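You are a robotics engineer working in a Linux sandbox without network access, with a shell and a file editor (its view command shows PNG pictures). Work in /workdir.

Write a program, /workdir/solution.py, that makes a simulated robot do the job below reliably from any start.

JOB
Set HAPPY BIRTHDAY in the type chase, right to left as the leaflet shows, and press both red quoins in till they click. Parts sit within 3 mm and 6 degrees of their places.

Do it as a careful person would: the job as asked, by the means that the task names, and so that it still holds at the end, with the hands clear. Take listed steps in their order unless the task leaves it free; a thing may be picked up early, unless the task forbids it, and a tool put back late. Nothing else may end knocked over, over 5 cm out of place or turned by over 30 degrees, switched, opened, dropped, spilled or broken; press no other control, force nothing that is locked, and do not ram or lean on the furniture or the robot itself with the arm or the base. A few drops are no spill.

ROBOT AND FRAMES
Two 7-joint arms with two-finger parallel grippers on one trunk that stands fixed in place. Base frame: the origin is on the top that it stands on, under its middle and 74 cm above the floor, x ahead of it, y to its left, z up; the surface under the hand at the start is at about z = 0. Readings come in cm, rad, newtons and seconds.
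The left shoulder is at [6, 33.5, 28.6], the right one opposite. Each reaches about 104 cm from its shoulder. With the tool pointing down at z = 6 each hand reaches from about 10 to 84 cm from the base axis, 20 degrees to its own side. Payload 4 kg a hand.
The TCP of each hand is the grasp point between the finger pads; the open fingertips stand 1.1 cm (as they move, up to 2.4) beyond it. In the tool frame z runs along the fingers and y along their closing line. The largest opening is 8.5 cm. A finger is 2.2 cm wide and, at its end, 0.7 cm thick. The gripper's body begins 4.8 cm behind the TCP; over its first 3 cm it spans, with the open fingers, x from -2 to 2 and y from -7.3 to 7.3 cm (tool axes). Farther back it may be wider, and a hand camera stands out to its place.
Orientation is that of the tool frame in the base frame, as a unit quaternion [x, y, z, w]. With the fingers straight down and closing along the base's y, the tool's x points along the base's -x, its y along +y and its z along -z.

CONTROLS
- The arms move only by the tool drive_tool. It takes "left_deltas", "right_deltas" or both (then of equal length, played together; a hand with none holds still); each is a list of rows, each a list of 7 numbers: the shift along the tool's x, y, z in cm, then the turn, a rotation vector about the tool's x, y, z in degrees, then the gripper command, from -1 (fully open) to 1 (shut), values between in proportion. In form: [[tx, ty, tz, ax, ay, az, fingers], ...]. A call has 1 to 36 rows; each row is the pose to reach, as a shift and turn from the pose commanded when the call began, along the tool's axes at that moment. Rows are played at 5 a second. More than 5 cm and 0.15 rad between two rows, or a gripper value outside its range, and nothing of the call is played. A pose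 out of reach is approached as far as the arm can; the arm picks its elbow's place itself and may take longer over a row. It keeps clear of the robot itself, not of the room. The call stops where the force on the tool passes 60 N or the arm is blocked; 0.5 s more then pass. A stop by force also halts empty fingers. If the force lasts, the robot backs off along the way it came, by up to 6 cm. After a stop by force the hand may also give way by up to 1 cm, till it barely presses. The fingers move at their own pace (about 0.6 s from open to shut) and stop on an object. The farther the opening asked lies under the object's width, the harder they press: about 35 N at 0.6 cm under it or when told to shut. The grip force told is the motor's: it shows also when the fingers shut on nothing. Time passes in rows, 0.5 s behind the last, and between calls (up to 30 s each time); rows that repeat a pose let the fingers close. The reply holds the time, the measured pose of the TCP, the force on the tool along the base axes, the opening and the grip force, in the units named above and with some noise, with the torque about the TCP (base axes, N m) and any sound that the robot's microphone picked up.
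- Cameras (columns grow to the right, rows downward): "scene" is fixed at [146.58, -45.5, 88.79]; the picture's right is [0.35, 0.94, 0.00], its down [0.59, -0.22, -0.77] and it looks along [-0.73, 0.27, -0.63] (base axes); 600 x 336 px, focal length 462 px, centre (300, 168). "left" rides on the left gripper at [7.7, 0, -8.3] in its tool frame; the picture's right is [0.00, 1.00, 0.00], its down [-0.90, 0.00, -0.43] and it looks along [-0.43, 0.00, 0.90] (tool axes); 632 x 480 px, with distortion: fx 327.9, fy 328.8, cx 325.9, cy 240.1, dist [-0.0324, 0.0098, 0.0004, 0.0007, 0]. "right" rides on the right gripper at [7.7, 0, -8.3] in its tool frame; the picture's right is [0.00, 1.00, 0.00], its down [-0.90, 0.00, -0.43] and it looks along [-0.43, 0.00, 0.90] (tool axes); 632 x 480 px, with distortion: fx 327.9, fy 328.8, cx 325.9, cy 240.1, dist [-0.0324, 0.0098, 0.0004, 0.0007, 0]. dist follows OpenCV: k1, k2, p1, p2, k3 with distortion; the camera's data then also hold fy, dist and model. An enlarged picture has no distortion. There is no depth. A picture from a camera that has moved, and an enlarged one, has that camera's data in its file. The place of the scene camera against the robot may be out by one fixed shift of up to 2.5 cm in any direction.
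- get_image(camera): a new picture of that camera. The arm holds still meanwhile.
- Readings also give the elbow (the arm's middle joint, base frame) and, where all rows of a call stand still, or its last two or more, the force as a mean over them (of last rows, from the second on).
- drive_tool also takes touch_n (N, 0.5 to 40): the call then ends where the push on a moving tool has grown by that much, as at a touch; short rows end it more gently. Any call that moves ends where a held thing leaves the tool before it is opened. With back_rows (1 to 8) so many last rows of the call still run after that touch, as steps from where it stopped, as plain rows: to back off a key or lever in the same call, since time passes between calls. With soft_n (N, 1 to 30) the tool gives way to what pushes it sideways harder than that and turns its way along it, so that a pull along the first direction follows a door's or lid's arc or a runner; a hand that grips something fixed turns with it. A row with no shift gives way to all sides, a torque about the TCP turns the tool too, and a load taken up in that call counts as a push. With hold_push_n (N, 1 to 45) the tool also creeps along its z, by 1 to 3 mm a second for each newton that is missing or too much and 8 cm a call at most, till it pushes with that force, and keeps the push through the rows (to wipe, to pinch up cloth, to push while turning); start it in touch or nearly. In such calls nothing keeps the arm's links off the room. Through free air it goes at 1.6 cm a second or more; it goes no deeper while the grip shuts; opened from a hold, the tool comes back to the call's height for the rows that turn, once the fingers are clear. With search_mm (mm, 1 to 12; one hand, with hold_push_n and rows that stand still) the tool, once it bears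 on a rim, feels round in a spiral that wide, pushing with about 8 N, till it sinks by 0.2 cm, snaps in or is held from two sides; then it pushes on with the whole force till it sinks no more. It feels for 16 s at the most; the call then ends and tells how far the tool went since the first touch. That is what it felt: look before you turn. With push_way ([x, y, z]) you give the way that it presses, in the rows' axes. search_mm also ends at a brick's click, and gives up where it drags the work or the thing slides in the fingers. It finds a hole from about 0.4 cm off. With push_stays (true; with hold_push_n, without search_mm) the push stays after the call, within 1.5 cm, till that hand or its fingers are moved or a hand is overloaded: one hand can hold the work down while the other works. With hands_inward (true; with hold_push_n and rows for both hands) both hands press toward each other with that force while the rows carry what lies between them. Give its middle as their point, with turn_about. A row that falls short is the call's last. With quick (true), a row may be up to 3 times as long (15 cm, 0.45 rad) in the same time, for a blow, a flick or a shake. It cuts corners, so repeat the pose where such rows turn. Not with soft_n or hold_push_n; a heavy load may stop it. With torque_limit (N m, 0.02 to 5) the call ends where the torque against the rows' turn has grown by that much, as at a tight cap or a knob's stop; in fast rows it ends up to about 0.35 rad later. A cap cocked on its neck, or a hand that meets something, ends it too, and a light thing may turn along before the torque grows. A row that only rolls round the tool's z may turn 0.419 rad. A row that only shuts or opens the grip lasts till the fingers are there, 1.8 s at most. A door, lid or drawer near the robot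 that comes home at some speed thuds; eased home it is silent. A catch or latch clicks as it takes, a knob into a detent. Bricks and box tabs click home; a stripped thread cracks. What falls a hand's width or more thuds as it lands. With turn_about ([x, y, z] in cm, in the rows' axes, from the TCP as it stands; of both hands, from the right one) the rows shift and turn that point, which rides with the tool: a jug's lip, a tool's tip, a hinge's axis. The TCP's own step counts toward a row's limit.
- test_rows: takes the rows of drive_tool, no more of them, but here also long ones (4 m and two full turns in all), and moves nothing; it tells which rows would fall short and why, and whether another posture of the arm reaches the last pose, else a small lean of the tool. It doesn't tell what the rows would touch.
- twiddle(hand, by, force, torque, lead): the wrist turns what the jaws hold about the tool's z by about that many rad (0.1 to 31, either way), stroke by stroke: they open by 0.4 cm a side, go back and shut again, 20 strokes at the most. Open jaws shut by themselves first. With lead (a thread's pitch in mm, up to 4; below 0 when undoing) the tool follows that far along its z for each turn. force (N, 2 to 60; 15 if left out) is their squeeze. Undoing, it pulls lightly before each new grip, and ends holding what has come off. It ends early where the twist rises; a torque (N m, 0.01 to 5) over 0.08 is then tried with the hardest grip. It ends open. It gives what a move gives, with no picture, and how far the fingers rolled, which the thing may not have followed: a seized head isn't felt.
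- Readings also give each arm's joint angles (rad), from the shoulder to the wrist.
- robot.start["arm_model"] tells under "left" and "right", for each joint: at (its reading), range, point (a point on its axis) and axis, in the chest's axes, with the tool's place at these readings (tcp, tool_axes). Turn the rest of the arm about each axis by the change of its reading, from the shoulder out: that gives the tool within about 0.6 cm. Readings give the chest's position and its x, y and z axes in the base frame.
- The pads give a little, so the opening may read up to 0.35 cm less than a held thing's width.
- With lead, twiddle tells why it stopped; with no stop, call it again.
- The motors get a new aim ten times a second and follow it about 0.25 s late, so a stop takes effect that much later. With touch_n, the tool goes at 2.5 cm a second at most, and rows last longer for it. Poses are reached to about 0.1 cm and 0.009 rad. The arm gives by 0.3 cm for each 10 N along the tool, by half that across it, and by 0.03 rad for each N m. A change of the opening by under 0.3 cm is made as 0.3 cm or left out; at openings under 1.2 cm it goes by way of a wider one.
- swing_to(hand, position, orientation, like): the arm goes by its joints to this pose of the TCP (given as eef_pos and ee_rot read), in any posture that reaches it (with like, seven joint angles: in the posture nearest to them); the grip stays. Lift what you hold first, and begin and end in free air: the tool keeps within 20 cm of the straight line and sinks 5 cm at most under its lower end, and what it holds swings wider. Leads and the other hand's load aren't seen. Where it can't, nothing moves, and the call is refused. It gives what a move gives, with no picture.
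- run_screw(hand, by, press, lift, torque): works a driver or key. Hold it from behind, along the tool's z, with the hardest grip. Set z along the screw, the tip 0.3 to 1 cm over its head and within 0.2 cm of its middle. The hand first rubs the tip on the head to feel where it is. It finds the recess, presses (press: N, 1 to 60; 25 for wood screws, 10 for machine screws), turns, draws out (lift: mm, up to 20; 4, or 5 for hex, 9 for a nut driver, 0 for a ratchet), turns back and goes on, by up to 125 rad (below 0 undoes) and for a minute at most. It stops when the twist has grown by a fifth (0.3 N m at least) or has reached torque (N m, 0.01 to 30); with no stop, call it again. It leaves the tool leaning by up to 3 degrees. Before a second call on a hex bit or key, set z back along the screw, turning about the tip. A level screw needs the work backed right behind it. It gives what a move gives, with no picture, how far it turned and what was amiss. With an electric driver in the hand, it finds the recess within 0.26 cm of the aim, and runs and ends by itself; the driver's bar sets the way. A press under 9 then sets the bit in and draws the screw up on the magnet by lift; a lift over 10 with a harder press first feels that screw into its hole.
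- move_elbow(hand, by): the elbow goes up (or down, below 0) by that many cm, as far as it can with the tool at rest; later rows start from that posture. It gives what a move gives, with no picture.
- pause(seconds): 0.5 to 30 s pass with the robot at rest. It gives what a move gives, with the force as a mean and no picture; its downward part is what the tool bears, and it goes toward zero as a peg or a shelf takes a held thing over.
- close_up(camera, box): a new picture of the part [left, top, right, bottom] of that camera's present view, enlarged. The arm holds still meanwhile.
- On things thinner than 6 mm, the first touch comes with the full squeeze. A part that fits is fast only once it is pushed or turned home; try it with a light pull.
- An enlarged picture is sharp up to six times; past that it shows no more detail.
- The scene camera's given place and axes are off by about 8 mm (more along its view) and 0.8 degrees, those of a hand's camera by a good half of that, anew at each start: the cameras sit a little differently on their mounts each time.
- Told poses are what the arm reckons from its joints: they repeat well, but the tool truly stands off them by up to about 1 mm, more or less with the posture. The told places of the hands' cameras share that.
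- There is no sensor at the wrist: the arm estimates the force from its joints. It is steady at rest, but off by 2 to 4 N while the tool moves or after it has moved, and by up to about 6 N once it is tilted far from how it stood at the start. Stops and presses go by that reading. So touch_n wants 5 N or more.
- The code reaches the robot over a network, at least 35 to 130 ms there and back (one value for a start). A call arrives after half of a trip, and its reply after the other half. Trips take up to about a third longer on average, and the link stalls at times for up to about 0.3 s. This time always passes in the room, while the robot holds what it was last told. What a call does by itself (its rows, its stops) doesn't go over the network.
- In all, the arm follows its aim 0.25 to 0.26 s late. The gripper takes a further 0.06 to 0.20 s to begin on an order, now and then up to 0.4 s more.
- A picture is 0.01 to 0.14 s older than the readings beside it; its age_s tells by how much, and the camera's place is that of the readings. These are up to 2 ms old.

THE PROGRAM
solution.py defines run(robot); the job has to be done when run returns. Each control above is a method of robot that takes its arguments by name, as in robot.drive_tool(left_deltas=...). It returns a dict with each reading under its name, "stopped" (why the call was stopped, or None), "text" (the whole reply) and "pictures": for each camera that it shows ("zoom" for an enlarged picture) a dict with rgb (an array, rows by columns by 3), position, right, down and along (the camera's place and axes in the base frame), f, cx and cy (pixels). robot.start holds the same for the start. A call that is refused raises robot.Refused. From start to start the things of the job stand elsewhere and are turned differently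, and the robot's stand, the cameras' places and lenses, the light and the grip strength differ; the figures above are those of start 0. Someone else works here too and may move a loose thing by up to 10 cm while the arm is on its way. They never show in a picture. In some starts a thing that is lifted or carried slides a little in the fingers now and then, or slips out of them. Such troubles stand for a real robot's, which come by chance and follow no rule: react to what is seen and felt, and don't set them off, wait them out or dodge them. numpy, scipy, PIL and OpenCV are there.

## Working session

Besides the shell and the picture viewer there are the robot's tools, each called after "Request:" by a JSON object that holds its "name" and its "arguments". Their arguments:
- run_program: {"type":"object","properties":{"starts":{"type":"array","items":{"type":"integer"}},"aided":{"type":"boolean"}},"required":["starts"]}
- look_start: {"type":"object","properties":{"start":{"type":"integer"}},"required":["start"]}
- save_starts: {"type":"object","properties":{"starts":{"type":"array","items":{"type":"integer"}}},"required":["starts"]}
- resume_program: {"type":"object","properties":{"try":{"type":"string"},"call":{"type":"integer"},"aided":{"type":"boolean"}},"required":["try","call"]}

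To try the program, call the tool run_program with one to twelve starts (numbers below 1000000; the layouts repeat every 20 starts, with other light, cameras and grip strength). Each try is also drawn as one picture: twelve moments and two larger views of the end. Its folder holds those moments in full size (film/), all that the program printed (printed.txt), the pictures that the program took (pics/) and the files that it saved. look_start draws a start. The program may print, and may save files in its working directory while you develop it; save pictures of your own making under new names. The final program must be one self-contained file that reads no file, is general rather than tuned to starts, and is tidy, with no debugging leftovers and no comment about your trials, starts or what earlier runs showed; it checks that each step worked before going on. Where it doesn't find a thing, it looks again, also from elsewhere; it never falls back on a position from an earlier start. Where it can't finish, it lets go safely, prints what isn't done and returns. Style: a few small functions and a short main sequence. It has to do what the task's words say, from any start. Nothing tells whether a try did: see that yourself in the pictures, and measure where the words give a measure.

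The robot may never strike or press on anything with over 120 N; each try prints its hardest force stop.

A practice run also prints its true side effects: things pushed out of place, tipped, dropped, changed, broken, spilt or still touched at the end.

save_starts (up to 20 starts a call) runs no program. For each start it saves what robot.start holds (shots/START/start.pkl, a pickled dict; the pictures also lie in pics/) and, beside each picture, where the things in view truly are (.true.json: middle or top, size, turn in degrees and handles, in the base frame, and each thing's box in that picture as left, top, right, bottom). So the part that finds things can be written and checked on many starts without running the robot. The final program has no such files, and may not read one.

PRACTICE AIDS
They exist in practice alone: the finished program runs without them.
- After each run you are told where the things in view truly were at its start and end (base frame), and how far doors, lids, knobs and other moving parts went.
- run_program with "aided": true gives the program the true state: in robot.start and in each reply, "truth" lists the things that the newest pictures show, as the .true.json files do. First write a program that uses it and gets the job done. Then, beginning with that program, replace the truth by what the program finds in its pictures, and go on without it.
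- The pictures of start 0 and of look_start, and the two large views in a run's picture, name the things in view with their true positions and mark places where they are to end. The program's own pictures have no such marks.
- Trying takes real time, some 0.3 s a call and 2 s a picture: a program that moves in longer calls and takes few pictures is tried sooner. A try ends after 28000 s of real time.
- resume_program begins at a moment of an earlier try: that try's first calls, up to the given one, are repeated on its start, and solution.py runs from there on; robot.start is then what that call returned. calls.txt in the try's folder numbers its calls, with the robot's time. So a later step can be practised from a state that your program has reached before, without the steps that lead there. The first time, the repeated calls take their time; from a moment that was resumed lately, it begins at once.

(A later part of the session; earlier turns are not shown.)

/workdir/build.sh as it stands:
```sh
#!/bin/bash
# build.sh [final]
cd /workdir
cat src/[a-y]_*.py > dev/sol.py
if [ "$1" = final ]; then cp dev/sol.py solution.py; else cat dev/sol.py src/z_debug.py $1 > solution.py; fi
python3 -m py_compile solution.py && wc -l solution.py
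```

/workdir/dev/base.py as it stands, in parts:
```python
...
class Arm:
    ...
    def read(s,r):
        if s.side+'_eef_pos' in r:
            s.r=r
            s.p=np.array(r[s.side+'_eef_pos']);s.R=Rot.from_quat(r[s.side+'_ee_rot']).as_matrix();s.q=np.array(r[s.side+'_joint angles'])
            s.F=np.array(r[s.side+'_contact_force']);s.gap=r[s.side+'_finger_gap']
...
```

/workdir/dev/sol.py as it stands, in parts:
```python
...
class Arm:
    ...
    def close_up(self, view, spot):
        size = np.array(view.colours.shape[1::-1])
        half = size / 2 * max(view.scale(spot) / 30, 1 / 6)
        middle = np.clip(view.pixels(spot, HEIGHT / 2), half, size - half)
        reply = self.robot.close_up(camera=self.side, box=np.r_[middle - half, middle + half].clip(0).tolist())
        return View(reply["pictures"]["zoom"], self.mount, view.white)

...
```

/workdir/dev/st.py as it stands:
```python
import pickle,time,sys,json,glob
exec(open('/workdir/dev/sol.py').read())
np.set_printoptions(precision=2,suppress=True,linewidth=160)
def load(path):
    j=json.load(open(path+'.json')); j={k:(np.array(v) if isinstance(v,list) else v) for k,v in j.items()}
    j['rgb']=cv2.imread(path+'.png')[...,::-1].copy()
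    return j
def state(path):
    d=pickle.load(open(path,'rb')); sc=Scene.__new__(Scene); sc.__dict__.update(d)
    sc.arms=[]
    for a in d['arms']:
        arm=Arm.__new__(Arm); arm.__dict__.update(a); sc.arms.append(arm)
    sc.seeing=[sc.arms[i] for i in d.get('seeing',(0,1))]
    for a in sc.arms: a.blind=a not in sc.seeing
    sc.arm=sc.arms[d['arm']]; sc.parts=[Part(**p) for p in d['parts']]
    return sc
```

View /workdir/view/a.png

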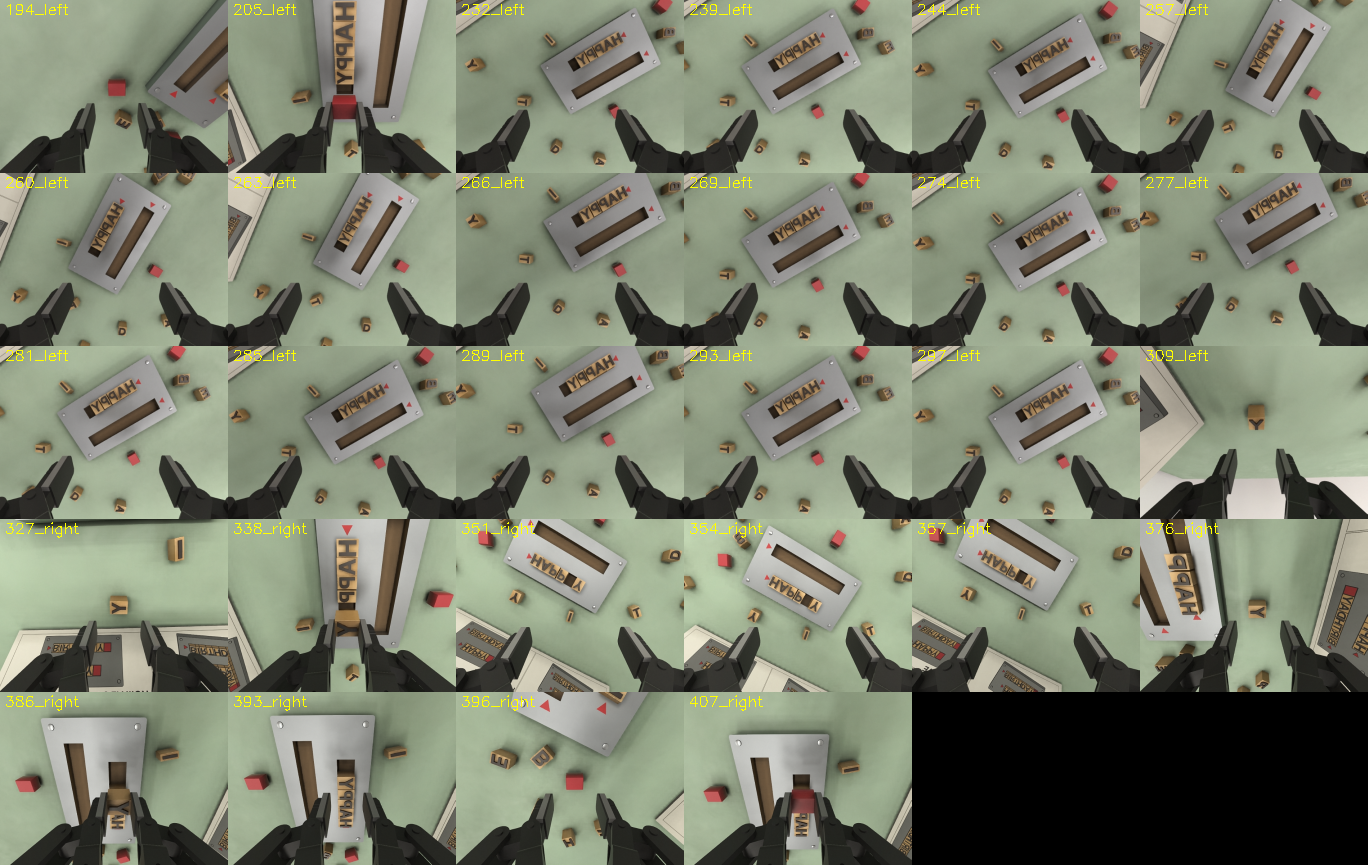

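View /workdir/view/b.png

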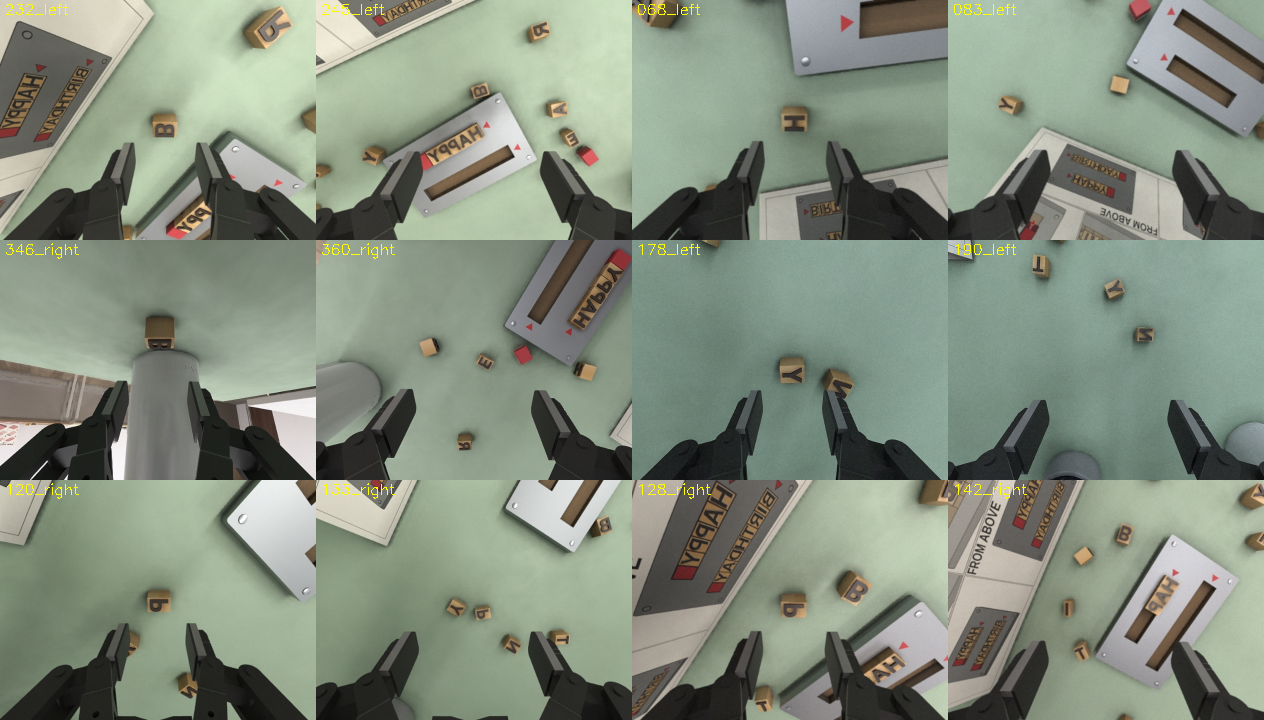

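```bash
cd /workdir && p=runs/050_start339/pics; ls $p/*.png | sed 's/.*\///' | awk -F_ '$1>120 && $1<260' | tr '\n' ' '; echo; awk '$1>150 && $1<245 {printf "%s:%s:%s ", $1,$2,substr($4,1,2)}' runs/050_start339/calls.txt | fold -w 200; echo; cat dev/crop.py; cat src/z_debug.py | head -70
```

```text
126_right.png 129_right.png 130_zoom.png 131_zoom.png 148_right.png 149_zoom.png 160_right.png 167_right.png 172_left.png 173_zoom.png 183_left.png 191_left.png 194_left.png 195_zoom.png 205_left.png 232_left.png 233_zoom.png 234_zoom.png 235_zoom.png 236_zoom.png 237_zoom.png 239_left.png 240_zoom.png 242_zoom.png 244_left.png 245_zoom.png 257_left.png 258_zoom.png 
151:240.4:dr 152:241.4:dr 153:242.7:dr 154:243.9:dr 155:249.6:sw 156:249.7:ge 157:250.7:dr 158:253.3:dr 159:254.1:dr 160:257.1:dr 161:258.1:dr 162:259.2:dr 163:259.4:ge 164:262.2:sw 165:263.2:dr 166:2
63.3:ge 167:263.4:cl 168:264.1:te 169:265.2:dr 170:266.2:dr 171:267.9:dr 172:269.1:dr 173:270.4:dr 174:271.8:dr 175:283.1:sw 176:283.1:ge 177:284.2:dr 178:286.9:dr 179:287.9:dr 180:288.7:dr 181:290.2:
dr 182:291.0:dr 183:291.8:dr 184:293.3:dr 185:294.1:dr 186:294.9:dr 187:296.5:dr 188:297.3:dr 189:298.1:dr 190:299.8:dr 191:300.7:dr 192:301.7:dr 193:303.5:sw 194:304.2:dr 195:306.4:dr 196:307.4:dr 19
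7:308.6:dr 198:309.4:dr 199:313.2:sw 200:314.6:dr 201:314.7:ge 202:314.9:cl 203:315.4:cl 204:315.7:cl 205:316.2:cl 206:316.7:cl 207:319.2:sw 208:319.3:ge 209:319.5:cl 210:319.8:cl 211:322.2:sw 212:322
.3:ge 213:322.5:cl 214:326.4:sw 215:327.6:dr 216:328.6:dr 217:329.6:dr 218:331.4:dr 219:332.7:dr 220:333.9:dr 221:334.9:dr 222:337.7:sw 223:338.9:dr 224:339.0:ge 225:339.2:cl 226:341.5:sw 227:341.6:ge
 228:341.8:cl 229:344.1:sw 230:344.2:ge 231:344.4:cl 232:351.7:sw 233:351.8:ge 234:352.0:cl 235:354.8:sw 236:354.9:ge 237:355.1:cl 238:355.3:cl 239:357.8:sw 240:357.9:ge 241:358.1:cl 242:364.4:sw 243:
364.5:ge 244:364.6:cl 
import sys,glob
exec(open('/workdir/dev/st.py').read())
# crop.py RUN x y z half N...: top views about a spot from the pictures nearest to those calls
run=sys.argv[1]; x,y,z,half=map(float,sys.argv[2:6]); fs=sorted(f for f in glob.glob(f'/workdir/runs/{run}/pics/*.png') if 'scene' not in f and 'zoom' not in f)
ims=[]
for n in map(int,sys.argv[6:]):
    f=min(fs,key=lambda f:abs(int(f.split('/')[-1].split('_')[0])-n)); p=load(f[:-4]); v=View(p,np.zeros(6))
    at=(v.pixels(grid(np.array([x,y]),half,half/190)[::-1,::-1],z)-.5).astype(np.float32)
    im=cv2.remap(p['rgb'][...,::-1].copy(),at,None,cv2.INTER_CUBIC); cv2.putText(im,f.split('/')[-1],(5,20),0,.6,(0,255,255),2); ims.append(im)
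ims+=[0*ims[0]]*(-len(ims)%4)
cv2.imwrite('/workdir/view/a.png',np.vstack([np.hstack(ims[i:i+4]) for i in range(0,len(ims),4)]))


# ======================================================== DEBUG HARNESS (not in the final program)
import time as _time, pickle as _pickle, traceback as _tb
np.set_printoptions(precision=2, suppress=True, linewidth=200)
_S = {"n": 0, "clock": 0, "t0": _time.time(), "truth": [], "f": None, "lowers": 0}
def _log(*a, show=False):
    if _S["f"] is None: _S["f"] = open("log.txt", "w")
    line = f"[{_S['n']:4d} {_S['clock']:6.1f} {_time.time()-_S['t0']:5.0f}] " + " ".join(str(x).replace('np.float64', '') for x in a)
    _S["f"].write(line + "\n"); _S["f"].flush()
    if show: print(line[:200])
class _Cap(Exception): pass
class _Robot:
    def __init__(s, r): s.r = r; s.start = r.start; s.Refused = r.Refused
    def __getattr__(s, k):
        def call(**kw):
            _S["n"] += 1
            if _time.time() - _S["t0"] > _S.get("cap", 1500) or _S["n"] > 3000: raise _Cap()
            try: rep = getattr(s.r, k)(**kw)
            except s.r.Refused as e: _log("  REFUSED", k, kw.get("hand"), np.array(kw.get("position", 0)), str(e)[:200]); raise
            _S["clock"] = rep.get("clock", _S["clock"])
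            if rep.get("truth") and k == "get_image":
                _S["truth"] = rep["truth"]
                for t in _things():
                    if "leaf" in t["name"] or " e block" in t["name"] or " n block" in t["name"] or "chase" in t["name"]:
                        old = _S.setdefault(t["name"], t["centre"])
                        if apart(old, t["centre"]) > 0.15: _log("MOVED", t["name"], old, t["centre"], show=True); _S[t["name"]] = t["centre"]
            ex = [l[:220] for l in rep["text"].split("\n") if not l.startswith(("left", "right", "chest", "clock", "hardest")) and "changed by as much" not in l and "every row is in reach" not in l]
            if ex and k not in ("get_image", "close_up"): _log("  TEXT", k, ex)
            return rep
        return call
def _short(x):
    if isinstance(x, Part): return f"{x.name}{np.r_[x.pose[:2], np.degrees(wrap(x.pose[2]))]}b{x.base}m{x.misfit:.2f}"
    if isinstance(x, Arm): return x.side
    if isinstance(x, Grasp): return f"G({x.arm.side} tw{np.degrees(x.twist):.0f} ln{np.degrees(x.lean):.0f} sh{x.shift:.2f} pl{x.play} {'direct' if x.direct else 'fetch'})"
    if isinstance(x, (Scene, View)): return ""
    if isinstance(x, (tuple, list)): return "(" + " ".join(map(_short, x[:20])) + ")"
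    if isinstance(x, float): return f"{x:.2f}"
    return str(x)
def _trace(name, after=None, args=True):
    if name not in globals(): return
    f = globals()[name]
    def g(*a, **k):
        if args: _log(">", name, *map(_short, a))
        r = f(*a, **k)
        if after: _log("<", name, _short(r), after(*a))
        return r
    globals()[name] = g
_drive, _swing = Arm.drive, Arm.swing
def _d(s, position, turn=None, step=2.0, touch=None):
    try:
        r = "?"; r = _drive(s, position, turn, step, touch); return r
    finally: _log("    drive", s.side[0], position, "at", s.position - position, "F", s.force, "gap", s.gap, "TOUCH" if r is True else "", f"t{touch}" if touch else "")
def _s(s, joints):
    try: return _swing(s, joints)
    finally: _log("    swing", s.side[0], s.aim, "err", s.position - s.aim, "q", s.joints, "gap", s.gap, "F", s.force)
Arm.drive, Arm.swing = _d, _s
def _things():
    t = _S["truth"]; return t["things"] if isinstance(t, dict) else t
def _near(p, r):
    return [(t["name"].replace("wooden letter ", ""), t["centre"], t["yaw"], t["tilt"]) for t in _things() if apart(t["centre"], p) < r]
def _held(sc):
    arm = sc.arm
    if not _S["truth"] or not arm.load: return ""
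    g, p = arm.load
    t = [t for t in _things() if t["centre"][2] > 4.5 and "leaf" not in t["name"]]
    if not t: return "HELD? none"
    d = np.array(t[0]["centre"]) - arm.position
    d = np.r_[to_local(np.r_[0, 0, yaw_of(arm.turn)], d[:2]) + [g.shift, 0], d[2] + 2.39 + .13 * (p.name == QUOIN)]
    return f"HELD {p.name} off {d} yaw {t[0]['yaw']} tilt {t[0]['tilt']}"
```

```bash
cd /workdir && python3 dev/crop.py 050_start339 56.5 3.2 2.9 5.5 126 160 167 183 191 205 232 393
```

```text
(no output)
```

View /workdir/view/a.png

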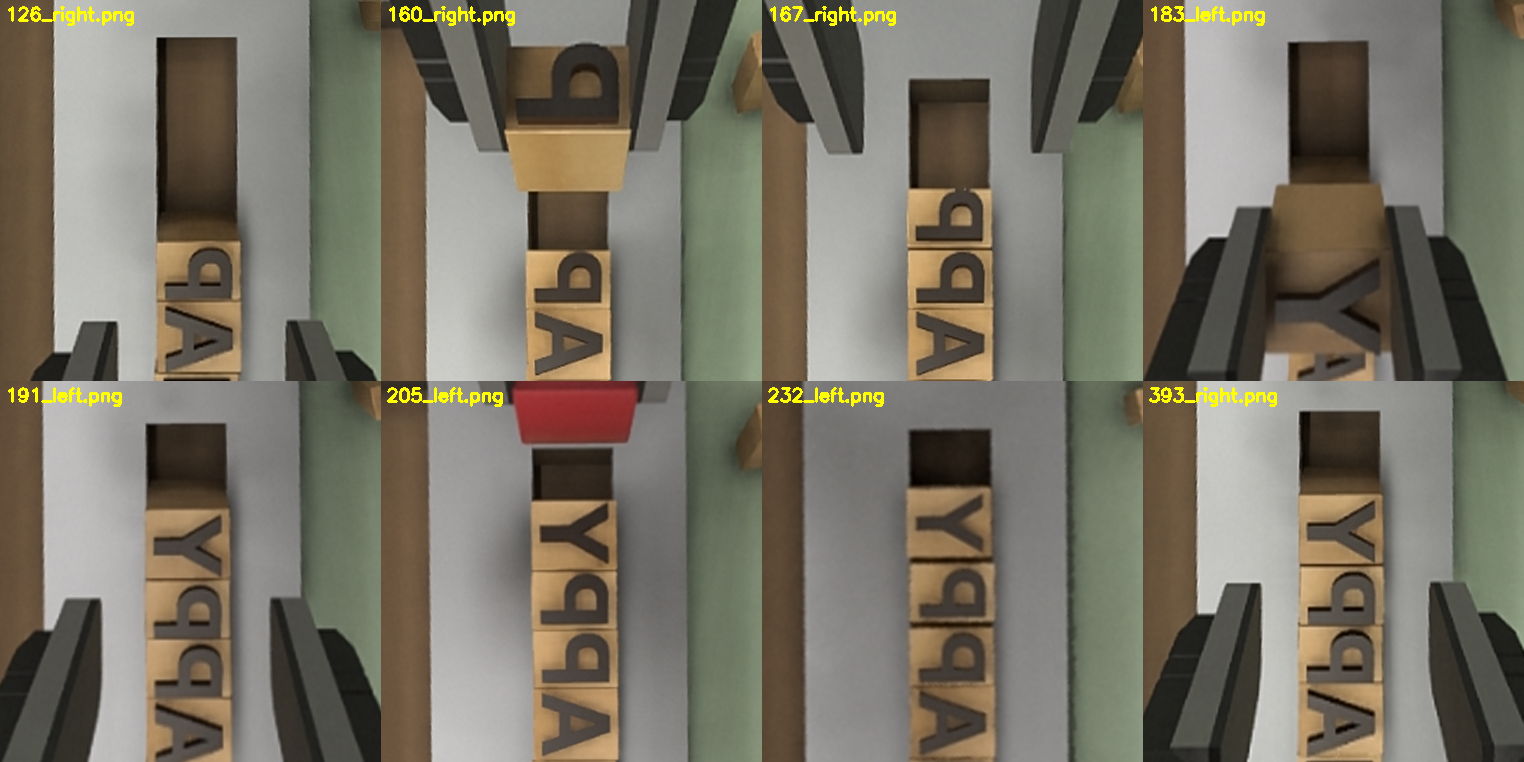

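```bash
cd /workdir && cat > dev/qheld.py <<'EOF'
import sys,re,glob,cv2,numpy as np
exec(open('/workdir/dev/st.py').read())
rows=[]
for d in sorted(sum((glob.glob(f'runs/{r}_start*') for r in sys.argv[1:]),[])):
    calls=[l.split() for l in open(d+'/calls.txt')]
    s=''.join({'drive_tool':'d','swing_to':'s','get_image':'G','close_up':'c','test_rows':'t'}.get(c[3],'?') for c in calls)
    pics=sorted(glob.glob(d+'/pics/*.png'))[3:]
    at=dict(zip([i for i,c in enumerate(s) if c in 'Gc'],pics))
    for m in re.finditer('tdddddds+G(d+)',s):
        f=at[m.start(1)-1]; p=load(f[:-4]); im=p['rgb'].astype(float)
        red=(im[...,0]>1.6*im[...,1])&(im[...,0]>1.4*im[...,2])
        red[:250]=0; red[:,:270]=0; red[:,385:]=0
        if red.sum()<1500: continue
        ys=np.where(red.sum(1)>30)[0]
        print(d[-3:],f.split('/')[-1][:-4],'tries',(len(m.group(1))-1)//3,'top %.3f bot %.3f'%tuple((ys[[0,-1]]-p['cy'])/p['fy']),end=' | ')
        rows.append(f)
        if len(rows)%3==0: print()
EOF
python3 dev/qheld.py 048 049 050
```

```text
300 244_right tries 2 top 0.094 bot 0.292 | 300 553_right tries 1 top 0.130 bot 0.392 | 301 215_right tries 2 top 0.124 bot 0.307 | 
301 485_right tries 2 top 0.121 bot 0.307 | 302 277_right tries 2 top 0.100 bot 0.289 | 302 591_right tries 3 top 0.103 bot 0.292 | 
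303 205_left tries 1 top 0.045 bot 0.222 | 303 468_right tries 1 top 0.091 bot 0.280 | 304 205_left tries 1 top 0.051 bot 0.240 | 
304 510_right tries 1 top 0.076 bot 0.273 | 305 378_right tries 1 top 0.051 bot 0.243 | 305 762_right tries 1 top 0.061 bot 0.243 | 
306 210_right tries 1 top 0.094 bot 0.286 | 306 482_right tries 1 top 0.109 bot 0.301 | 307 215_right tries 1 top 0.061 bot 0.243 | 
307 484_right tries 1 top 0.097 bot 0.267 | 308 227_left tries 1 top 0.085 bot 0.273 | 308 504_right tries 3 top 0.134 bot 0.334 | 
309 192_right tries 2 top 0.109 bot 0.301 | 309 469_left tries 1 top 0.057 bot 0.234 | 310 188_left tries 2 top 0.115 bot 0.298 | 
310 466_right tries 2 top 0.054 bot 0.252 | 311 227_right tries 1 top 0.103 bot 0.289 | 311 541_right tries 1 top 0.100 bot 0.286 | 
312 201_left tries 2 top 0.082 bot 0.273 | 312 488_right tries 3 top 0.097 bot 0.383 | 313 205_right tries 1 top 0.048 bot 0.225 | 
313 530_right tries 1 top 0.073 bot 0.249 | 314 194_left tries 2 top 0.079 bot 0.267 | 314 452_right tries 1 top 0.146 bot 0.334 | 
315 255_right tries 2 top 0.082 bot 0.292 | 315 578_left tries 2 top 0.121 bot 0.319 | 316 302_left tries 1 top 0.106 bot 0.298 | 
316 653_right tries 1 top 0.115 bot 0.313 | 317 234_right tries 1 top 0.143 bot 0.337 | 317 556_right tries 3 top 0.127 bot 0.316 | 
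318 209_right tries 1 top 0.070 bot 0.261 | 318 477_left tries 2 top 0.033 bot 0.246 | 319 222_left tries 1 top 0.097 bot 0.286 | 
319 458_left tries 5 top 0.097 bot 0.286 | 322 239_left tries 2 top 0.118 bot 0.298 | 322 537_right tries 2 top 0.106 bot 0.310 | 
324 204_left tries 1 top 0.039 bot 0.216 | 324 534_right tries 1 top 0.103 bot 0.298 | 325 280_right tries 1 top 0.100 bot 0.295 | 
325 583_right tries 3 top 0.100 bot 0.295 | 327 233_right tries 2 top 0.088 bot 0.276 | 327 486_right tries 1 top 0.127 bot 0.313 | 
331 229_right tries 1 top 0.118 bot 0.307 | 331 538_right tries 1 top 0.109 bot 0.301 | 333 187_right tries 1 top 0.146 bot 0.343 | 
333 551_right tries 1 top 0.097 bot 0.292 | 335 242_right tries 2 top 0.112 bot 0.292 | 335 562_right tries 2 top 0.079 bot 0.261 | 
336 326_right tries 1 top 0.064 bot 0.258 | 336 758_right tries 1 top 0.088 bot 0.276 | 337 283_right tries 3 top 0.143 bot 0.349 | 
337 567_right tries 1 top 0.124 bot 0.331 | 339 205_left tries 5 top 0.073 bot 0.273 | 339 407_right tries 5 top 0.091 bot 0.289 | 
339 658_left tries 3 top 0.106 bot 0.386 | 
```

```bash
cd /workdir && cp -r src old/src_050 && ./build.sh && sed -n 70,140p src/z_debug.py; cat dev/l2
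```

```text
1458 solution.py
    return f"HELD {p.name} off {d} yaw {t[0]['yaw']} tilt {t[0]['tilt']}"
_trace("survey", lambda sc: f"chase {sc.chase} leaflet {sc.leaflet} table {MAP[sc.table].min(0)} {MAP[sc.table].max(0)} " + " ".join(str(p.pose[:2]) for p in sc.parts))
_trace("calibrate", lambda sc, arm: f"{sc.chase} {arm.mount[:3]} {np.degrees(arm.mount[3:])}")
_trace("measure_chase", lambda sc, v: f"{sc.chase[:2]} {np.degrees(sc.chase[2]):.2f} {_held(sc)}", False)
_trace("hover_over", lambda *a: "", False)
_trace("lower_into_slot", lambda sc, g, i, x, *a: f"asked {x:.2f} sideways {g.arm.sideways:.2f}", False)
_trace("set_part", lambda sc, *a: f"ends {np.array(sc.ends())}")
for _n in ("put_down", "press_quoin", "bring", "aim_camera", "seek", "recover", "take_stray", "fish_out", "take", "leave"): _trace(_n)
_trace("read_block", lambda *a: "", False)
def _side(view, part, twist):
    out, wide = np.roll(part.half, round(twist / QUARTER))
    across, z = np.meshgrid(np.linspace(-0.6, 0.6, 25) * wide, np.linspace(0.4, 1.4, 21))
    xy = to_world(part.pose + [0, 0, twist], np.stack([np.full_like(across, out - 0.1), across], -1))
    r, g, b = ndimage.gaussian_filter(view.sample(xy, z), (0, 1, 1))
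    return f"tw {np.degrees(twist):.0f} 2r-b {np.percentile(2 * r - b, 10):.2f} r-b {np.percentile(r - b, 10):.2f} ratio {np.percentile(r, 10) / np.percentile(r, 90):.2f}"
_trace("darkest_on_side", _side, False)
_qa = quoin_attitude
def quoin_attitude(views, pose):
    r = _qa(views, pose); _log("ATTITUDE", len(views), r.apply(UP), _near(pose, 3) if _S["truth"] else ""); return r
_trace("look_down", lambda sc, spot: " ".join(_short(p) + str(2 * p.half) for p in sc.parts if not is_sure(p) and (p.base or apart(p.pose, spot) < 6)) + f" TRUE {_near(spot, 4) if _S['truth'] else ''}", False)
_fit = fit_block
def fit_block(*a, **k):
    r = _fit(*a, **k)
    if k.get("top_only"): _log("  verify", _short(r), r.pose - a[2])
    return r
def _trouble(s, *a):
    Exception.__init__(s, *a)
    sc = _S.get("scene"); _log("TROUBLE", *a, sc.arm.position if sc else "", show="purpose" not in str(a))
    if sc:
        robots = [arm.robot for arm in sc.arms]
        for arm in sc.arms: arm.robot = None
        state = dict(sc.__dict__, seeing=[sc.arms.index(a) for a in sc.seeing], arms=[dict(arm.__dict__, load=None, first_view=None) for arm in sc.arms], arm=sc.arms.index(sc.arm), parts=[p.__dict__ for p in sc.parts])
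        _pickle.dump(state, open(f"state{_S['n']}.pkl", "wb"))
        for arm, r in zip(sc.arms, robots): arm.robot = r
    if sc and _S["truth"] and "slip" in str(a):
        sc.arm.robot.pause(seconds=1.0); sc.arm.robot.get_image(camera="scene"); _log("  TRUTH", [t for t in _near(sc.arm.position, 99) if t[3] > 3 or 2.1 < t[1][2] < 9 or apart(t[1], sc.arm.position) < 5])
Trouble.__init__ = _trouble
_init = Scene.__init__
def _i(s, robot): _init(s, robot); _S["scene"] = s
Scene.__init__ = _i
_run = run
def run(robot):
    try: _run(_Robot(robot))
    except _Cap: _log("CAP", show=True)
    except Exception: _log(_tb.format_exc()); raise
    _log("END", [len(l) for l in _S["scene"].lines], show=True)
#!/bin/bash
# l2 RUNDIR FROM TO [all]
awk -F'[][]' -v a=$2 -v b=$3 '{split($2,x," "); if (x[1]>=a && x[1]<=b) print}' /workdir/runs/$1/log.txt | if [ -n "$4" ]; then cat; else grep -v "  drive \|  swing \|read_block\|aim_camera\|measure_chase\|TEXT\|darkest\|REFUSED\|> seek"; fi | cut -c1-${W:-230}
```

Request:
{"name": "run_program", "arguments": {"starts": [339,319], "aided": true}}

```text
start 339: the program ran to its end; ended at 703 s after 457 calls; force stops 0; side effects: none; picture: runs/051_start339/film.png
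truly, at the start (base frame, cm): wooden letter h block middle [56.3, -3.1, 1.2], turned 24.0 degrees; wooden letter a block middle [43.2, -3.2, 1.2], turned 160.0 degrees; wooden letter p block middle [79.4, 4.3, 1.2], turned -88.0 degrees; wooden letter p block middle [66.6, -10.3, 1.2], turned -57.0 degrees; wooden letter y block middle [49.6, 21.6, 1.2], turned 97.0 degrees; wooden letter b block middle [40.3, 7.2, 1.2], turned 64.0 degrees; wooden letter i block middle [61.5, -3.6, 1.2], turned -169.0 degrees; wooden letter r block middle [33.0, -6.5, 1.2], turned -125.0 degrees; wooden letter t block middle [73.5, 4.4, 1.2], turned 52.0 degrees; wooden letter h block middle [27.7, -2.4, 1.2], turned 135.0 degrees; wooden letter d block middle [73.5, 18.0, 1.2], turned -68.0 degrees; wooden letter a block middle [66.0, 26.5, 1.2], turned 39.0 degrees; wooden letter y block middle [78.3, -7.7, 1.2], turned 88.0 degrees; red quoin middle [38.9, 2.0, 1.0], turned -154.0 degrees; red quoin middle [42.0, 16.0, 1.0], turned 34.0 degrees; wooden letter e block middle [37.7, 11.9, 1.2], turned -178.0 degrees
truly, at the end (base frame, cm): wooden letter h block middle [50.3, 3.2, 2.0], turned -180.0 degrees; wooden letter a block middle [52.2, 3.2, 2.0], turned -180.0 degrees; wooden letter p block middle [55.7, 3.2, 2.0], turned 180.0 degrees; wooden letter p block middle [54.1, 3.2, 2.0], turned 180.0 degrees; wooden letter y block middle [57.5, 3.2, 2.0], turned 180.0 degrees; wooden letter b block middle [47.8, 8.8, 2.0], turned -180.0 degrees; wooden letter i block middle [49.1, 8.8, 2.0], turned 0.0 degrees; wooden letter r block middle [50.5, 8.8, 2.0], turned -180.0 degrees; wooden letter t block middle [52.3, 8.8, 2.0], turned -180.0 degrees; wooden letter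 h block middle [54.1, 8.8, 2.0], turned -180.0 degrees; wooden letter d block middle [56.0, 8.8, 2.0], turned -180.0 degrees; wooden letter a block middle [57.9, 8.8, 2.0], turned -180.0 degrees; wooden letter y block middle [59.9, 8.8, 2.0], turned -180.0 degrees; red quoin middle [62.1, 8.8, 1.8], turned 0.0 degrees; red quoin middle [59.6, 3.2, 1.8], turned -180.0 degrees; type leaflet middle [58.8, -24.7, 13.3], turned 180.0 degrees
[ 371  557.5   477] TROUBLE the right arm found no way out of the work [ 35.52 -23.27  17.34]
[ 457  703.0   591] END [6, 9]

start 319: the program ran to its end; ended at 671 s after 457 calls; force stops 0; side effects: none; picture: runs/051_start319/film.png
truly, at the start (base frame, cm): wooden letter h block middle [56.3, -3.1, 1.2], turned 24.0 degrees; wooden letter a block middle [43.2, -3.2, 1.2], turned 160.0 degrees; wooden letter p block middle [79.4, 4.3, 1.2], turned -88.0 degrees; wooden letter p block middle [66.6, -10.3, 1.2], turned -57.0 degrees; wooden letter y block middle [49.6, 21.6, 1.2], turned 97.0 degrees; wooden letter b block middle [40.3, 7.2, 1.2], turned 64.0 degrees; wooden letter i block middle [61.5, -3.6, 1.2], turned -169.0 degrees; wooden letter r block middle [33.0, -6.5, 1.2], turned -125.0 degrees; wooden letter t block middle [73.5, 4.4, 1.2], turned 52.0 degrees; wooden letter h block middle [27.7, -2.4, 1.2], turned 135.0 degrees; wooden letter d block middle [73.5, 18.0, 1.2], turned -68.0 degrees; wooden letter a block middle [66.0, 26.5, 1.2], turned 39.0 degrees; wooden letter y block middle [78.3, -7.7, 1.2], turned 88.0 degrees; red quoin middle [38.9, 2.0, 1.0], turned -154.0 degrees; red quoin middle [42.0, 16.0, 1.0], turned 34.0 degrees; wooden letter e block middle [37.7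, 11.9, 1.2], turned -178.0 degrees
truly, at the end (base frame, cm): wooden letter h block middle [50.3, 3.2, 2.0], turned -180.0 degrees; wooden letter a block middle [52.2, 3.2, 2.0], turned -180.0 degrees; wooden letter p block middle [55.7, 3.2, 2.0], turned -180.0 degrees; wooden letter p block middle [54.1, 3.3, 2.0], turned -180.0 degrees; wooden letter y block middle [57.5, 3.2, 2.0], turned 180.0 degrees; wooden letter b block middle [47.8, 8.8, 2.0], turned -180.0 degrees; wooden letter i block middle [49.1, 8.8, 2.0], turned 0.0 degrees; wooden letter r block middle [50.5, 8.8, 2.0], turned 180.0 degrees; wooden letter t block middle [52.3, 8.9, 2.0], turned 180.0 degrees; wooden letter h block middle [54.1, 8.8, 2.0], turned 180.0 degrees; wooden letter d block middle [55.9, 8.8, 2.0], turned 180.0 degrees; wooden letter a block middle [57.9, 8.9, 2.0], turned 180.0 degrees; wooden letter y block middle [59.9, 8.8, 2.0], turned 180.0 degrees; red quoin middle [62.1, 8.8, 1.8], turned 0.0 degrees; red quoin middle [59.6, 3.2, 1.8], turned -180.0 degrees; type leaflet middle [58.8, -24.7, 13.3], turned 180.0 degrees
[ 151  233.7   190] TROUBLE the part slipped out of the fingers [66.21 15.91  8.41]
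[ 457  670.9   583] END [6, 9]
```

```bash
cd /workdir && for s in 339 319; do echo == $s; grep -n "calibrate\|TROUBLE" runs/051_start$s/log.txt | cut -c1-170; awk '/HELD quoin/{on=1} on{print} /lower_into_slot|TROUBLE/{on=0}' runs/051_start$s/log.txt | grep "HELD\|TOUCH\|lower_into\| t7" | cut -c1-170; grep "set_part.*ends" runs/051_start$s/log.txt | awk '{printf "%s %s ", $(NF-1), $NF}'; echo; done
```

```text
== 339
9:[  10   11.7     9] > calibrate  right
19:[  19   37.6    23] < calibrate None [54.98  5.94  3.14] [-0.23  0.17  0.33] [0.17 0.27 0.18]
20:[  19   37.6    23] > calibrate  left
30:[  28   62.0    37] < calibrate None [54.91  6.04  3.14] [ 0.2  -0.09  0.35] [ 0.15 -0.39  0.59]
450:[ 371  557.5   477] TROUBLE the right arm found no way out of the work [ 35.52 -23.27  17.34]
[ 175  283.9   232] < measure_chase True [54.95  6.06] 179.83 HELD quoin off [ 0.01 -0.02 -0.02] yaw 180.0 tilt 0
[ 177  288.1   236]     drive l [59.76  3.21  3.85] at [0.13 0.01 0.6 ] F [0.3 0.1 2.2] gap 2.39 TOUCH t7
[ 177  288.1   236] < lower_into_slot -4.57 asked -4.57 sideways 0.03
[ 426  654.6   552] < measure_chase True [54.99  5.99] 179.98 HELD quoin off [-0.08  0.03 -0.1 ] yaw 0.0 tilt 0
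[ 428  658.6   555]     drive r [62.26  8.87  3.85] at [-0.01 -0.03  1.18] F [-1.   0.6 -1.7] gap 2.39 TOUCH t7
[ 431  663.3   559]     drive r [62.26  8.77  3.85] at [0.01 0.07 1.24] F [-0.3  0.5  0.3] gap 2.39 TOUCH t7
[ 434  667.8   563]     drive r [62.26  8.97  3.85] at [-0.02 -0.    1.28] F [-1.3 -0.9  1.3] gap 2.39 TOUCH t7
[ 437  672.3   567]     drive r [62.36  8.87  3.85] at [-0.07 -0.    1.27] F [ 0.7 -1.3  1.1] gap 2.39 TOUCH t7
[ 440  677.5   572]     drive r [62.16  8.87  3.85] at [0.05 0.03 0.63] F [-0.8 -0.1  2.2] gap 2.39 TOUCH t7
[ 440  677.5   572] < lower_into_slot -6.92 asked -7.02 sideways -0.10
[3.8 8.08] [1.68 8.08] [0.09 8.08] [-1.58 8.08] [-3.51 8.08] [-5.57 8.08] [-5.57 6.32] 5.3 ] [-5.57 3.52] 1.8 ] [-5.57 -0.02] [-5.57 -1.97] [-5.57 -4.12] [-5.57 -5.96] [-5.57 -7.92] 
== 319
10:[  11   12.7    10] > calibrate  right
20:[  20   38.2    25] < calibrate None [55.05  5.94  3.14] [-0.04 -0.34  0.83] [-0.08  0.68  0.14]
21:[  20   38.2    25] > calibrate  left
31:[  29   62.2    39] < calibrate None [54.77  6.04  3.14] [ 0.44 -0.22  0.02] [-0.02 -0.43 -0.31]
187:[ 151  233.7   190] TROUBLE the part slipped out of the fingers [66.21 15.91  8.41]
[ 214  323.6   274] < measure_chase True [54.79  6.08] 179.89 HELD quoin off [-0.06  0.03  0.02] yaw 180.0 tilt 0
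[ 216  327.7   279]     drive l [59.66  3.27  3.85] at [0.16 0.01 0.63] F [ 2.6 -0.8  0.2] gap 2.4 TOUCH t7
[ 216  327.7   279] < lower_into_slot -4.63 asked -4.63 sideways -0.01
[ 436  641.6   557] < measure_chase True [54.79  6.06] 179.94 HELD quoin off [ 0.06  0.04 -0.3 ] yaw 0.0 tilt 3
[ 438  645.8   562]     drive l [62.09  8.85  3.85] at [0.14 0.01 1.  ] F [ 1.7 -0.4  1.1] gap 2.4 TOUCH t7
[ 438  645.8   562] < lower_into_slot -7.05 asked -7.05 sideways 0.00
[3.74 8.08] [1.63 8.08] [0.08 8.08] [-1.57 8.08] [-3.63 8.08] [-5.63 8.08] [-5.63 6.34] [-5.63 5.32] [-5.63 3.53] [-5.63 1.83] -0.1 ] [-5.63 -2.02] [-5.63 -4.05] [-5.63 -6.02] [-5.63 -8.05] 
```

```bash
cd /workdir && cat > solution.py <<'EOF'
import numpy as np
def run(robot):
    s = robot.start
    print(s["left_eef_pos"], s["left_contact_force"], s["left_finger_gap"], s["stopped"])
    r = robot.get_image(camera="left")
    t = r["truth"]; t = t["things"] if isinstance(t, dict) else t
    for x in t:
        if abs(x["centre"][1] - 3.2) < 1 and 48 < x["centre"][0] < 62: print(x["name"], x["centre"], x["yaw"], x.get("tilt"))
EOF
```

```text
(no output)
```

Request:
{"name": "resume_program", "arguments": {"try": "050_start339", "call": 178, "aided": true}}

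```text
start 339: the program ran to its end; ended at 287 s after 1 calls; force stops 0; side effects: type quoin1 is still touched; picture: runs/052_start339/film.png
truly, at the start (base frame, cm): wooden letter h block middle [56.3, -3.1, 1.2], turned 24.0 degrees; wooden letter a block middle [43.2, -3.2, 1.2], turned 160.0 degrees; wooden letter p block middle [79.4, 4.3, 1.2], turned -88.0 degrees; wooden letter p block middle [66.6, -10.3, 1.2], turned -57.0 degrees; wooden letter y block middle [49.6, 21.6, 1.2], turned 97.0 degrees; wooden letter b block middle [40.3, 7.2, 1.2], turned 64.0 degrees; wooden letter i block middle [61.5, -3.6, 1.2], turned -169.0 degrees; wooden letter r block middle [33.0, -6.5, 1.2], turned -125.0 degrees; wooden letter t block middle [73.5, 4.4, 1.2], turned 52.0 degrees; wooden letter h block middle [27.7, -2.4, 1.2], turned 135.0 degrees; wooden letter d block middle [73.5, 18.0, 1.2], turned -68.0 degrees; wooden letter a block middle [66.0, 26.5, 1.2], turned 39.0 degrees; wooden letter y block middle [78.3, -7.7, 1.2], turned 88.0 degrees; red quoin middle [38.9, 2.0, 1.0], turned -154.0 degrees; red quoin middle [42.0, 16.0, 1.0], turned 34.0 degrees; wooden letter e block middle [37.7, 11.9, 1.2], turned -178.0 degrees
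truly, at the end (base frame, cm): wooden letter h block middle [50.3, 3.3, 2.0], turned -180.0 degrees; wooden letter a block middle [52.2, 3.2, 2.0], turned -180.0 degrees; wooden letter p block middle [55.7, 3.2, 2.0], turned -180.0 degrees; wooden letter p block middle [54.1, 3.2, 2.0], turned -180.0 degrees; wooden letter y block middle [57.5, 3.2, 2.0], turned -180.0 degrees; wooden letter b block middle [40.3, 7.2, 1.2], turned 64.0 degrees; wooden letter i block middle [61.5, -3.6, 1.2], turned -169.0 degrees; wooden letter r block middle [33.0, -6.5, 1.2], turned -125.0 degrees; wooden letter t block middle [73.5, 4.4, 1.2], turned 52.0 degrees; wooden letter h block middle [27.7, -2.4, 1.2], turned 135.0 degrees; wooden letter d block middle [73.5, 18.0, 1.2], turned -68.0 degrees; wooden letter a block middle [66.0, 26.5, 1.2], turned 39.0 degrees; wooden letter y block middle [78.3, -7.7, 1.2], turned 88.0 degrees; red quoin middle [38.9, 2.0, 1.0], turned -154.0 degrees; red quoin middle [59.5, 3.2, 2.5], turned -180.0 degrees; wooden letter e block middle [37.7, 11.9, 1.2], turned -178.0 degrees
[59.75, 3.2, 5.06] [-0.1, 0.6, 2.8] 2.39 stopped in row 11 (left hand): the force on the tool changed by as much as was asked; the commanded pose now lies on the row's line, as far along as the tool got
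wooden letter h block [50.3, 3.3, 2.0] -180.0 0
wooden letter a block [52.2, 3.2, 2.0] -180.0 0
wooden letter p block [55.7, 3.2, 2.0] -180.0 0
wooden letter p block [54.1, 3.2, 2.0] -180.0 0
wooden letter y block [57.5, 3.2, 2.0] -180.0 0
red quoin [59.5, 3.2, 2.5] -180.0 0
```

```bash
cd /workdir; cat > solution.py <<'EOF'
import numpy as np
def show(robot, r):
    print(r["left_eef_pos"], r["left_contact_force"], r["left_wrist_torque"], r["left_finger_gap"], r["left_gripper_force"], [l for l in r["text"].splitlines() if "heard" in l])
def truth(robot):
    r = robot.get_image(camera="left")
    t = r["truth"]; t = t["things"] if isinstance(t, dict) else t
    print("   ", [(x["name"][-7:-6], x["centre"], x.get("tilt")) for x in t if abs(x["centre"][1] - 3.2) < 1 and 53 < x["centre"][0] < 62])
def run(robot):
    g = 1 - 2 * (2.39 - 0.2) / 8.52
    show(robot, robot.start)
    for i in range(6):
        r = robot.drive_tool(left_deltas=[[0, 0, 0.15, 0, 0, 0, g]] * 3); show(robot, r)
        if i % 2: truth(robot)
EOF
```

```text
(no output)
```

Request:
{"name": "resume_program", "arguments": {"try": "050_start339", "call": 178, "aided": true}}

```text
start 339: the program ran to its end; ended at 294 s after 9 calls; force stops 0; side effects: type quoin1 is still touched; picture: runs/053_start339/film.png
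truly, at the start (base frame, cm): wooden letter h block middle [56.3, -3.1, 1.2], turned 24.0 degrees; wooden letter a block middle [43.2, -3.2, 1.2], turned 160.0 degrees; wooden letter p block middle [79.4, 4.3, 1.2], turned -88.0 degrees; wooden letter p block middle [66.6, -10.3, 1.2], turned -57.0 degrees; wooden letter y block middle [49.6, 21.6, 1.2], turned 97.0 degrees; wooden letter b block middle [40.3, 7.2, 1.2], turned 64.0 degrees; wooden letter i block middle [61.5, -3.6, 1.2], turned -169.0 degrees; wooden letter r block middle [33.0, -6.5, 1.2], turned -125.0 degrees; wooden letter t block middle [73.5, 4.4, 1.2], turned 52.0 degrees; wooden letter h block middle [27.7, -2.4, 1.2], turned 135.0 degrees; wooden letter d block middle [73.5, 18.0, 1.2], turned -68.0 degrees; wooden letter a block middle [66.0, 26.5, 1.2], turned 39.0 degrees; wooden letter y block middle [78.3, -7.7, 1.2], turned 88.0 degrees; red quoin middle [38.9, 2.0, 1.0], turned -154.0 degrees; red quoin middle [42.0, 16.0, 1.0], turned 34.0 degrees; wooden letter e block middle [37.7, 11.9, 1.2], turned -178.0 degrees
truly, at the end (base frame, cm): wooden letter h block middle [50.3, 3.3, 2.0], turned -180.0 degrees; wooden letter a block middle [52.2, 3.2, 2.0], turned -180.0 degrees; wooden letter p block middle [55.7, 3.2, 2.0], turned -180.0 degrees; wooden letter p block middle [54.1, 3.2, 2.0], turned -180.0 degrees; wooden letter y block middle [57.5, 3.2, 2.0], turned -180.0 degrees; wooden letter b block middle [40.3, 7.2, 1.2], turned 64.0 degrees; wooden letter i block middle [61.5, -3.6, 1.2], turned -169.0 degrees; wooden letter r block middle [33.0, -6.5, 1.2], turned -125.0 degrees; wooden letter t block middle [73.5, 4.4, 1.2], turned 52.0 degrees; wooden letter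 h block middle [27.7, -2.4, 1.2], turned 135.0 degrees; wooden letter d block middle [73.5, 18.0, 1.2], turned -68.0 degrees; wooden letter a block middle [66.0, 26.5, 1.2], turned 39.0 degrees; wooden letter y block middle [78.3, -7.7, 1.2], turned 88.0 degrees; red quoin middle [38.9, 2.0, 1.0], turned -154.0 degrees; red quoin middle [59.6, 3.2, 2.0], turned -180.0 degrees; wooden letter e block middle [37.7, 11.9, 1.2], turned -178.0 degrees
[59.75, 3.2, 5.06] [-0.1, 0.6, 2.8] [-0.13, -0.08, 0.06] 2.39 18.7 []
[59.74, 3.2, 5.06] [1.2, 1.4, 4.3] [-0.13, -0.09, 0.06] 2.39 19.0 []
[59.75, 3.21, 5.06] [0.3, 2.0, 7.4] [-0.14, -0.04, 0.04] 2.39 18.9 []
    [('p', [55.7, 3.2, 2.0], 0), ('p', [54.1, 3.2, 2.0], 0), ('y', [57.5, 3.2, 2.0], 0), ('d', [59.5, 3.2, 2.5], 0)]
[59.75, 3.21, 5.06] [-0.4, 2.5, 8.9] [-0.14, 0.0, 0.02] 2.39 18.7 []
[59.75, 3.21, 5.05] [-1.5, 3.1, 12.1] [-0.15, 0.08, 0.0] 2.39 19.4 []
    [('p', [55.7, 3.2, 2.0], 0), ('p', [54.1, 3.2, 2.0], 0), ('y', [57.5, 3.2, 2.0], 0), ('d', [59.5, 3.2, 2.5], 0)]
[59.76, 3.21, 5.05] [-2.1, 3.5, 13.5] [-0.17, 0.1, 0.0] 2.39 19.2 []
[59.78, 3.18, 4.44] [1.1, 2.0, 5.5] [0.01, -0.01, 0.1] 2.39 18.9 []
    [('p', [55.7, 3.2, 2.0], 0), ('p', [54.1, 3.2, 2.0], 0), ('y', [57.5, 3.2, 2.0], 0), ('d', [59.6, 3.2, 2.0], 1)]
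```

```bash
cd /workdir && cat > solution.py <<'EOF'
import numpy as np
def show(robot, r):
    print(r["left_eef_pos"], r["left_ee_rot"], r["left_contact_force"], r["left_finger_gap"], r["left_gripper_force"])
def truth(robot):
    r = robot.get_image(camera="left")
    t = r["truth"]; t = t["things"] if isinstance(t, dict) else t
    print("   ", [(x["name"][-7:-6], x["centre"], x.get("tilt")) for x in t if abs(x["centre"][1] - 3.2) < 1 and 53 < x["centre"][0] < 62])
def run(robot):
    g = 1 - 2 * (2.39 - 0.2) / 8.52
    robot.close_up(camera="left", box=[230, 200, 430, 350])
    r = robot.drive_tool(left_deltas=[[0, 0, -1.05, 0, 0, 0, g], [0, 0, -2.1, 0, 0, 0, g]]); show(robot, r); truth(robot)
    robot.close_up(camera="left", box=[230, 200, 430, 350])
    r = robot.drive_tool(left_deltas=[[0, 0.1, 0, 0, 0, 0, g]]); show(robot, r)
    r = robot.drive_tool(left_deltas=[[0, 0, 3.2 * (i + 1) / 13, 0, 0, 0, g] for i in range(13)], touch_n=7); show(robot, r); truth(robot)
    robot.close_up(camera="left", box=[230, 200, 430, 350])
EOF
```

```text
(no output)
```

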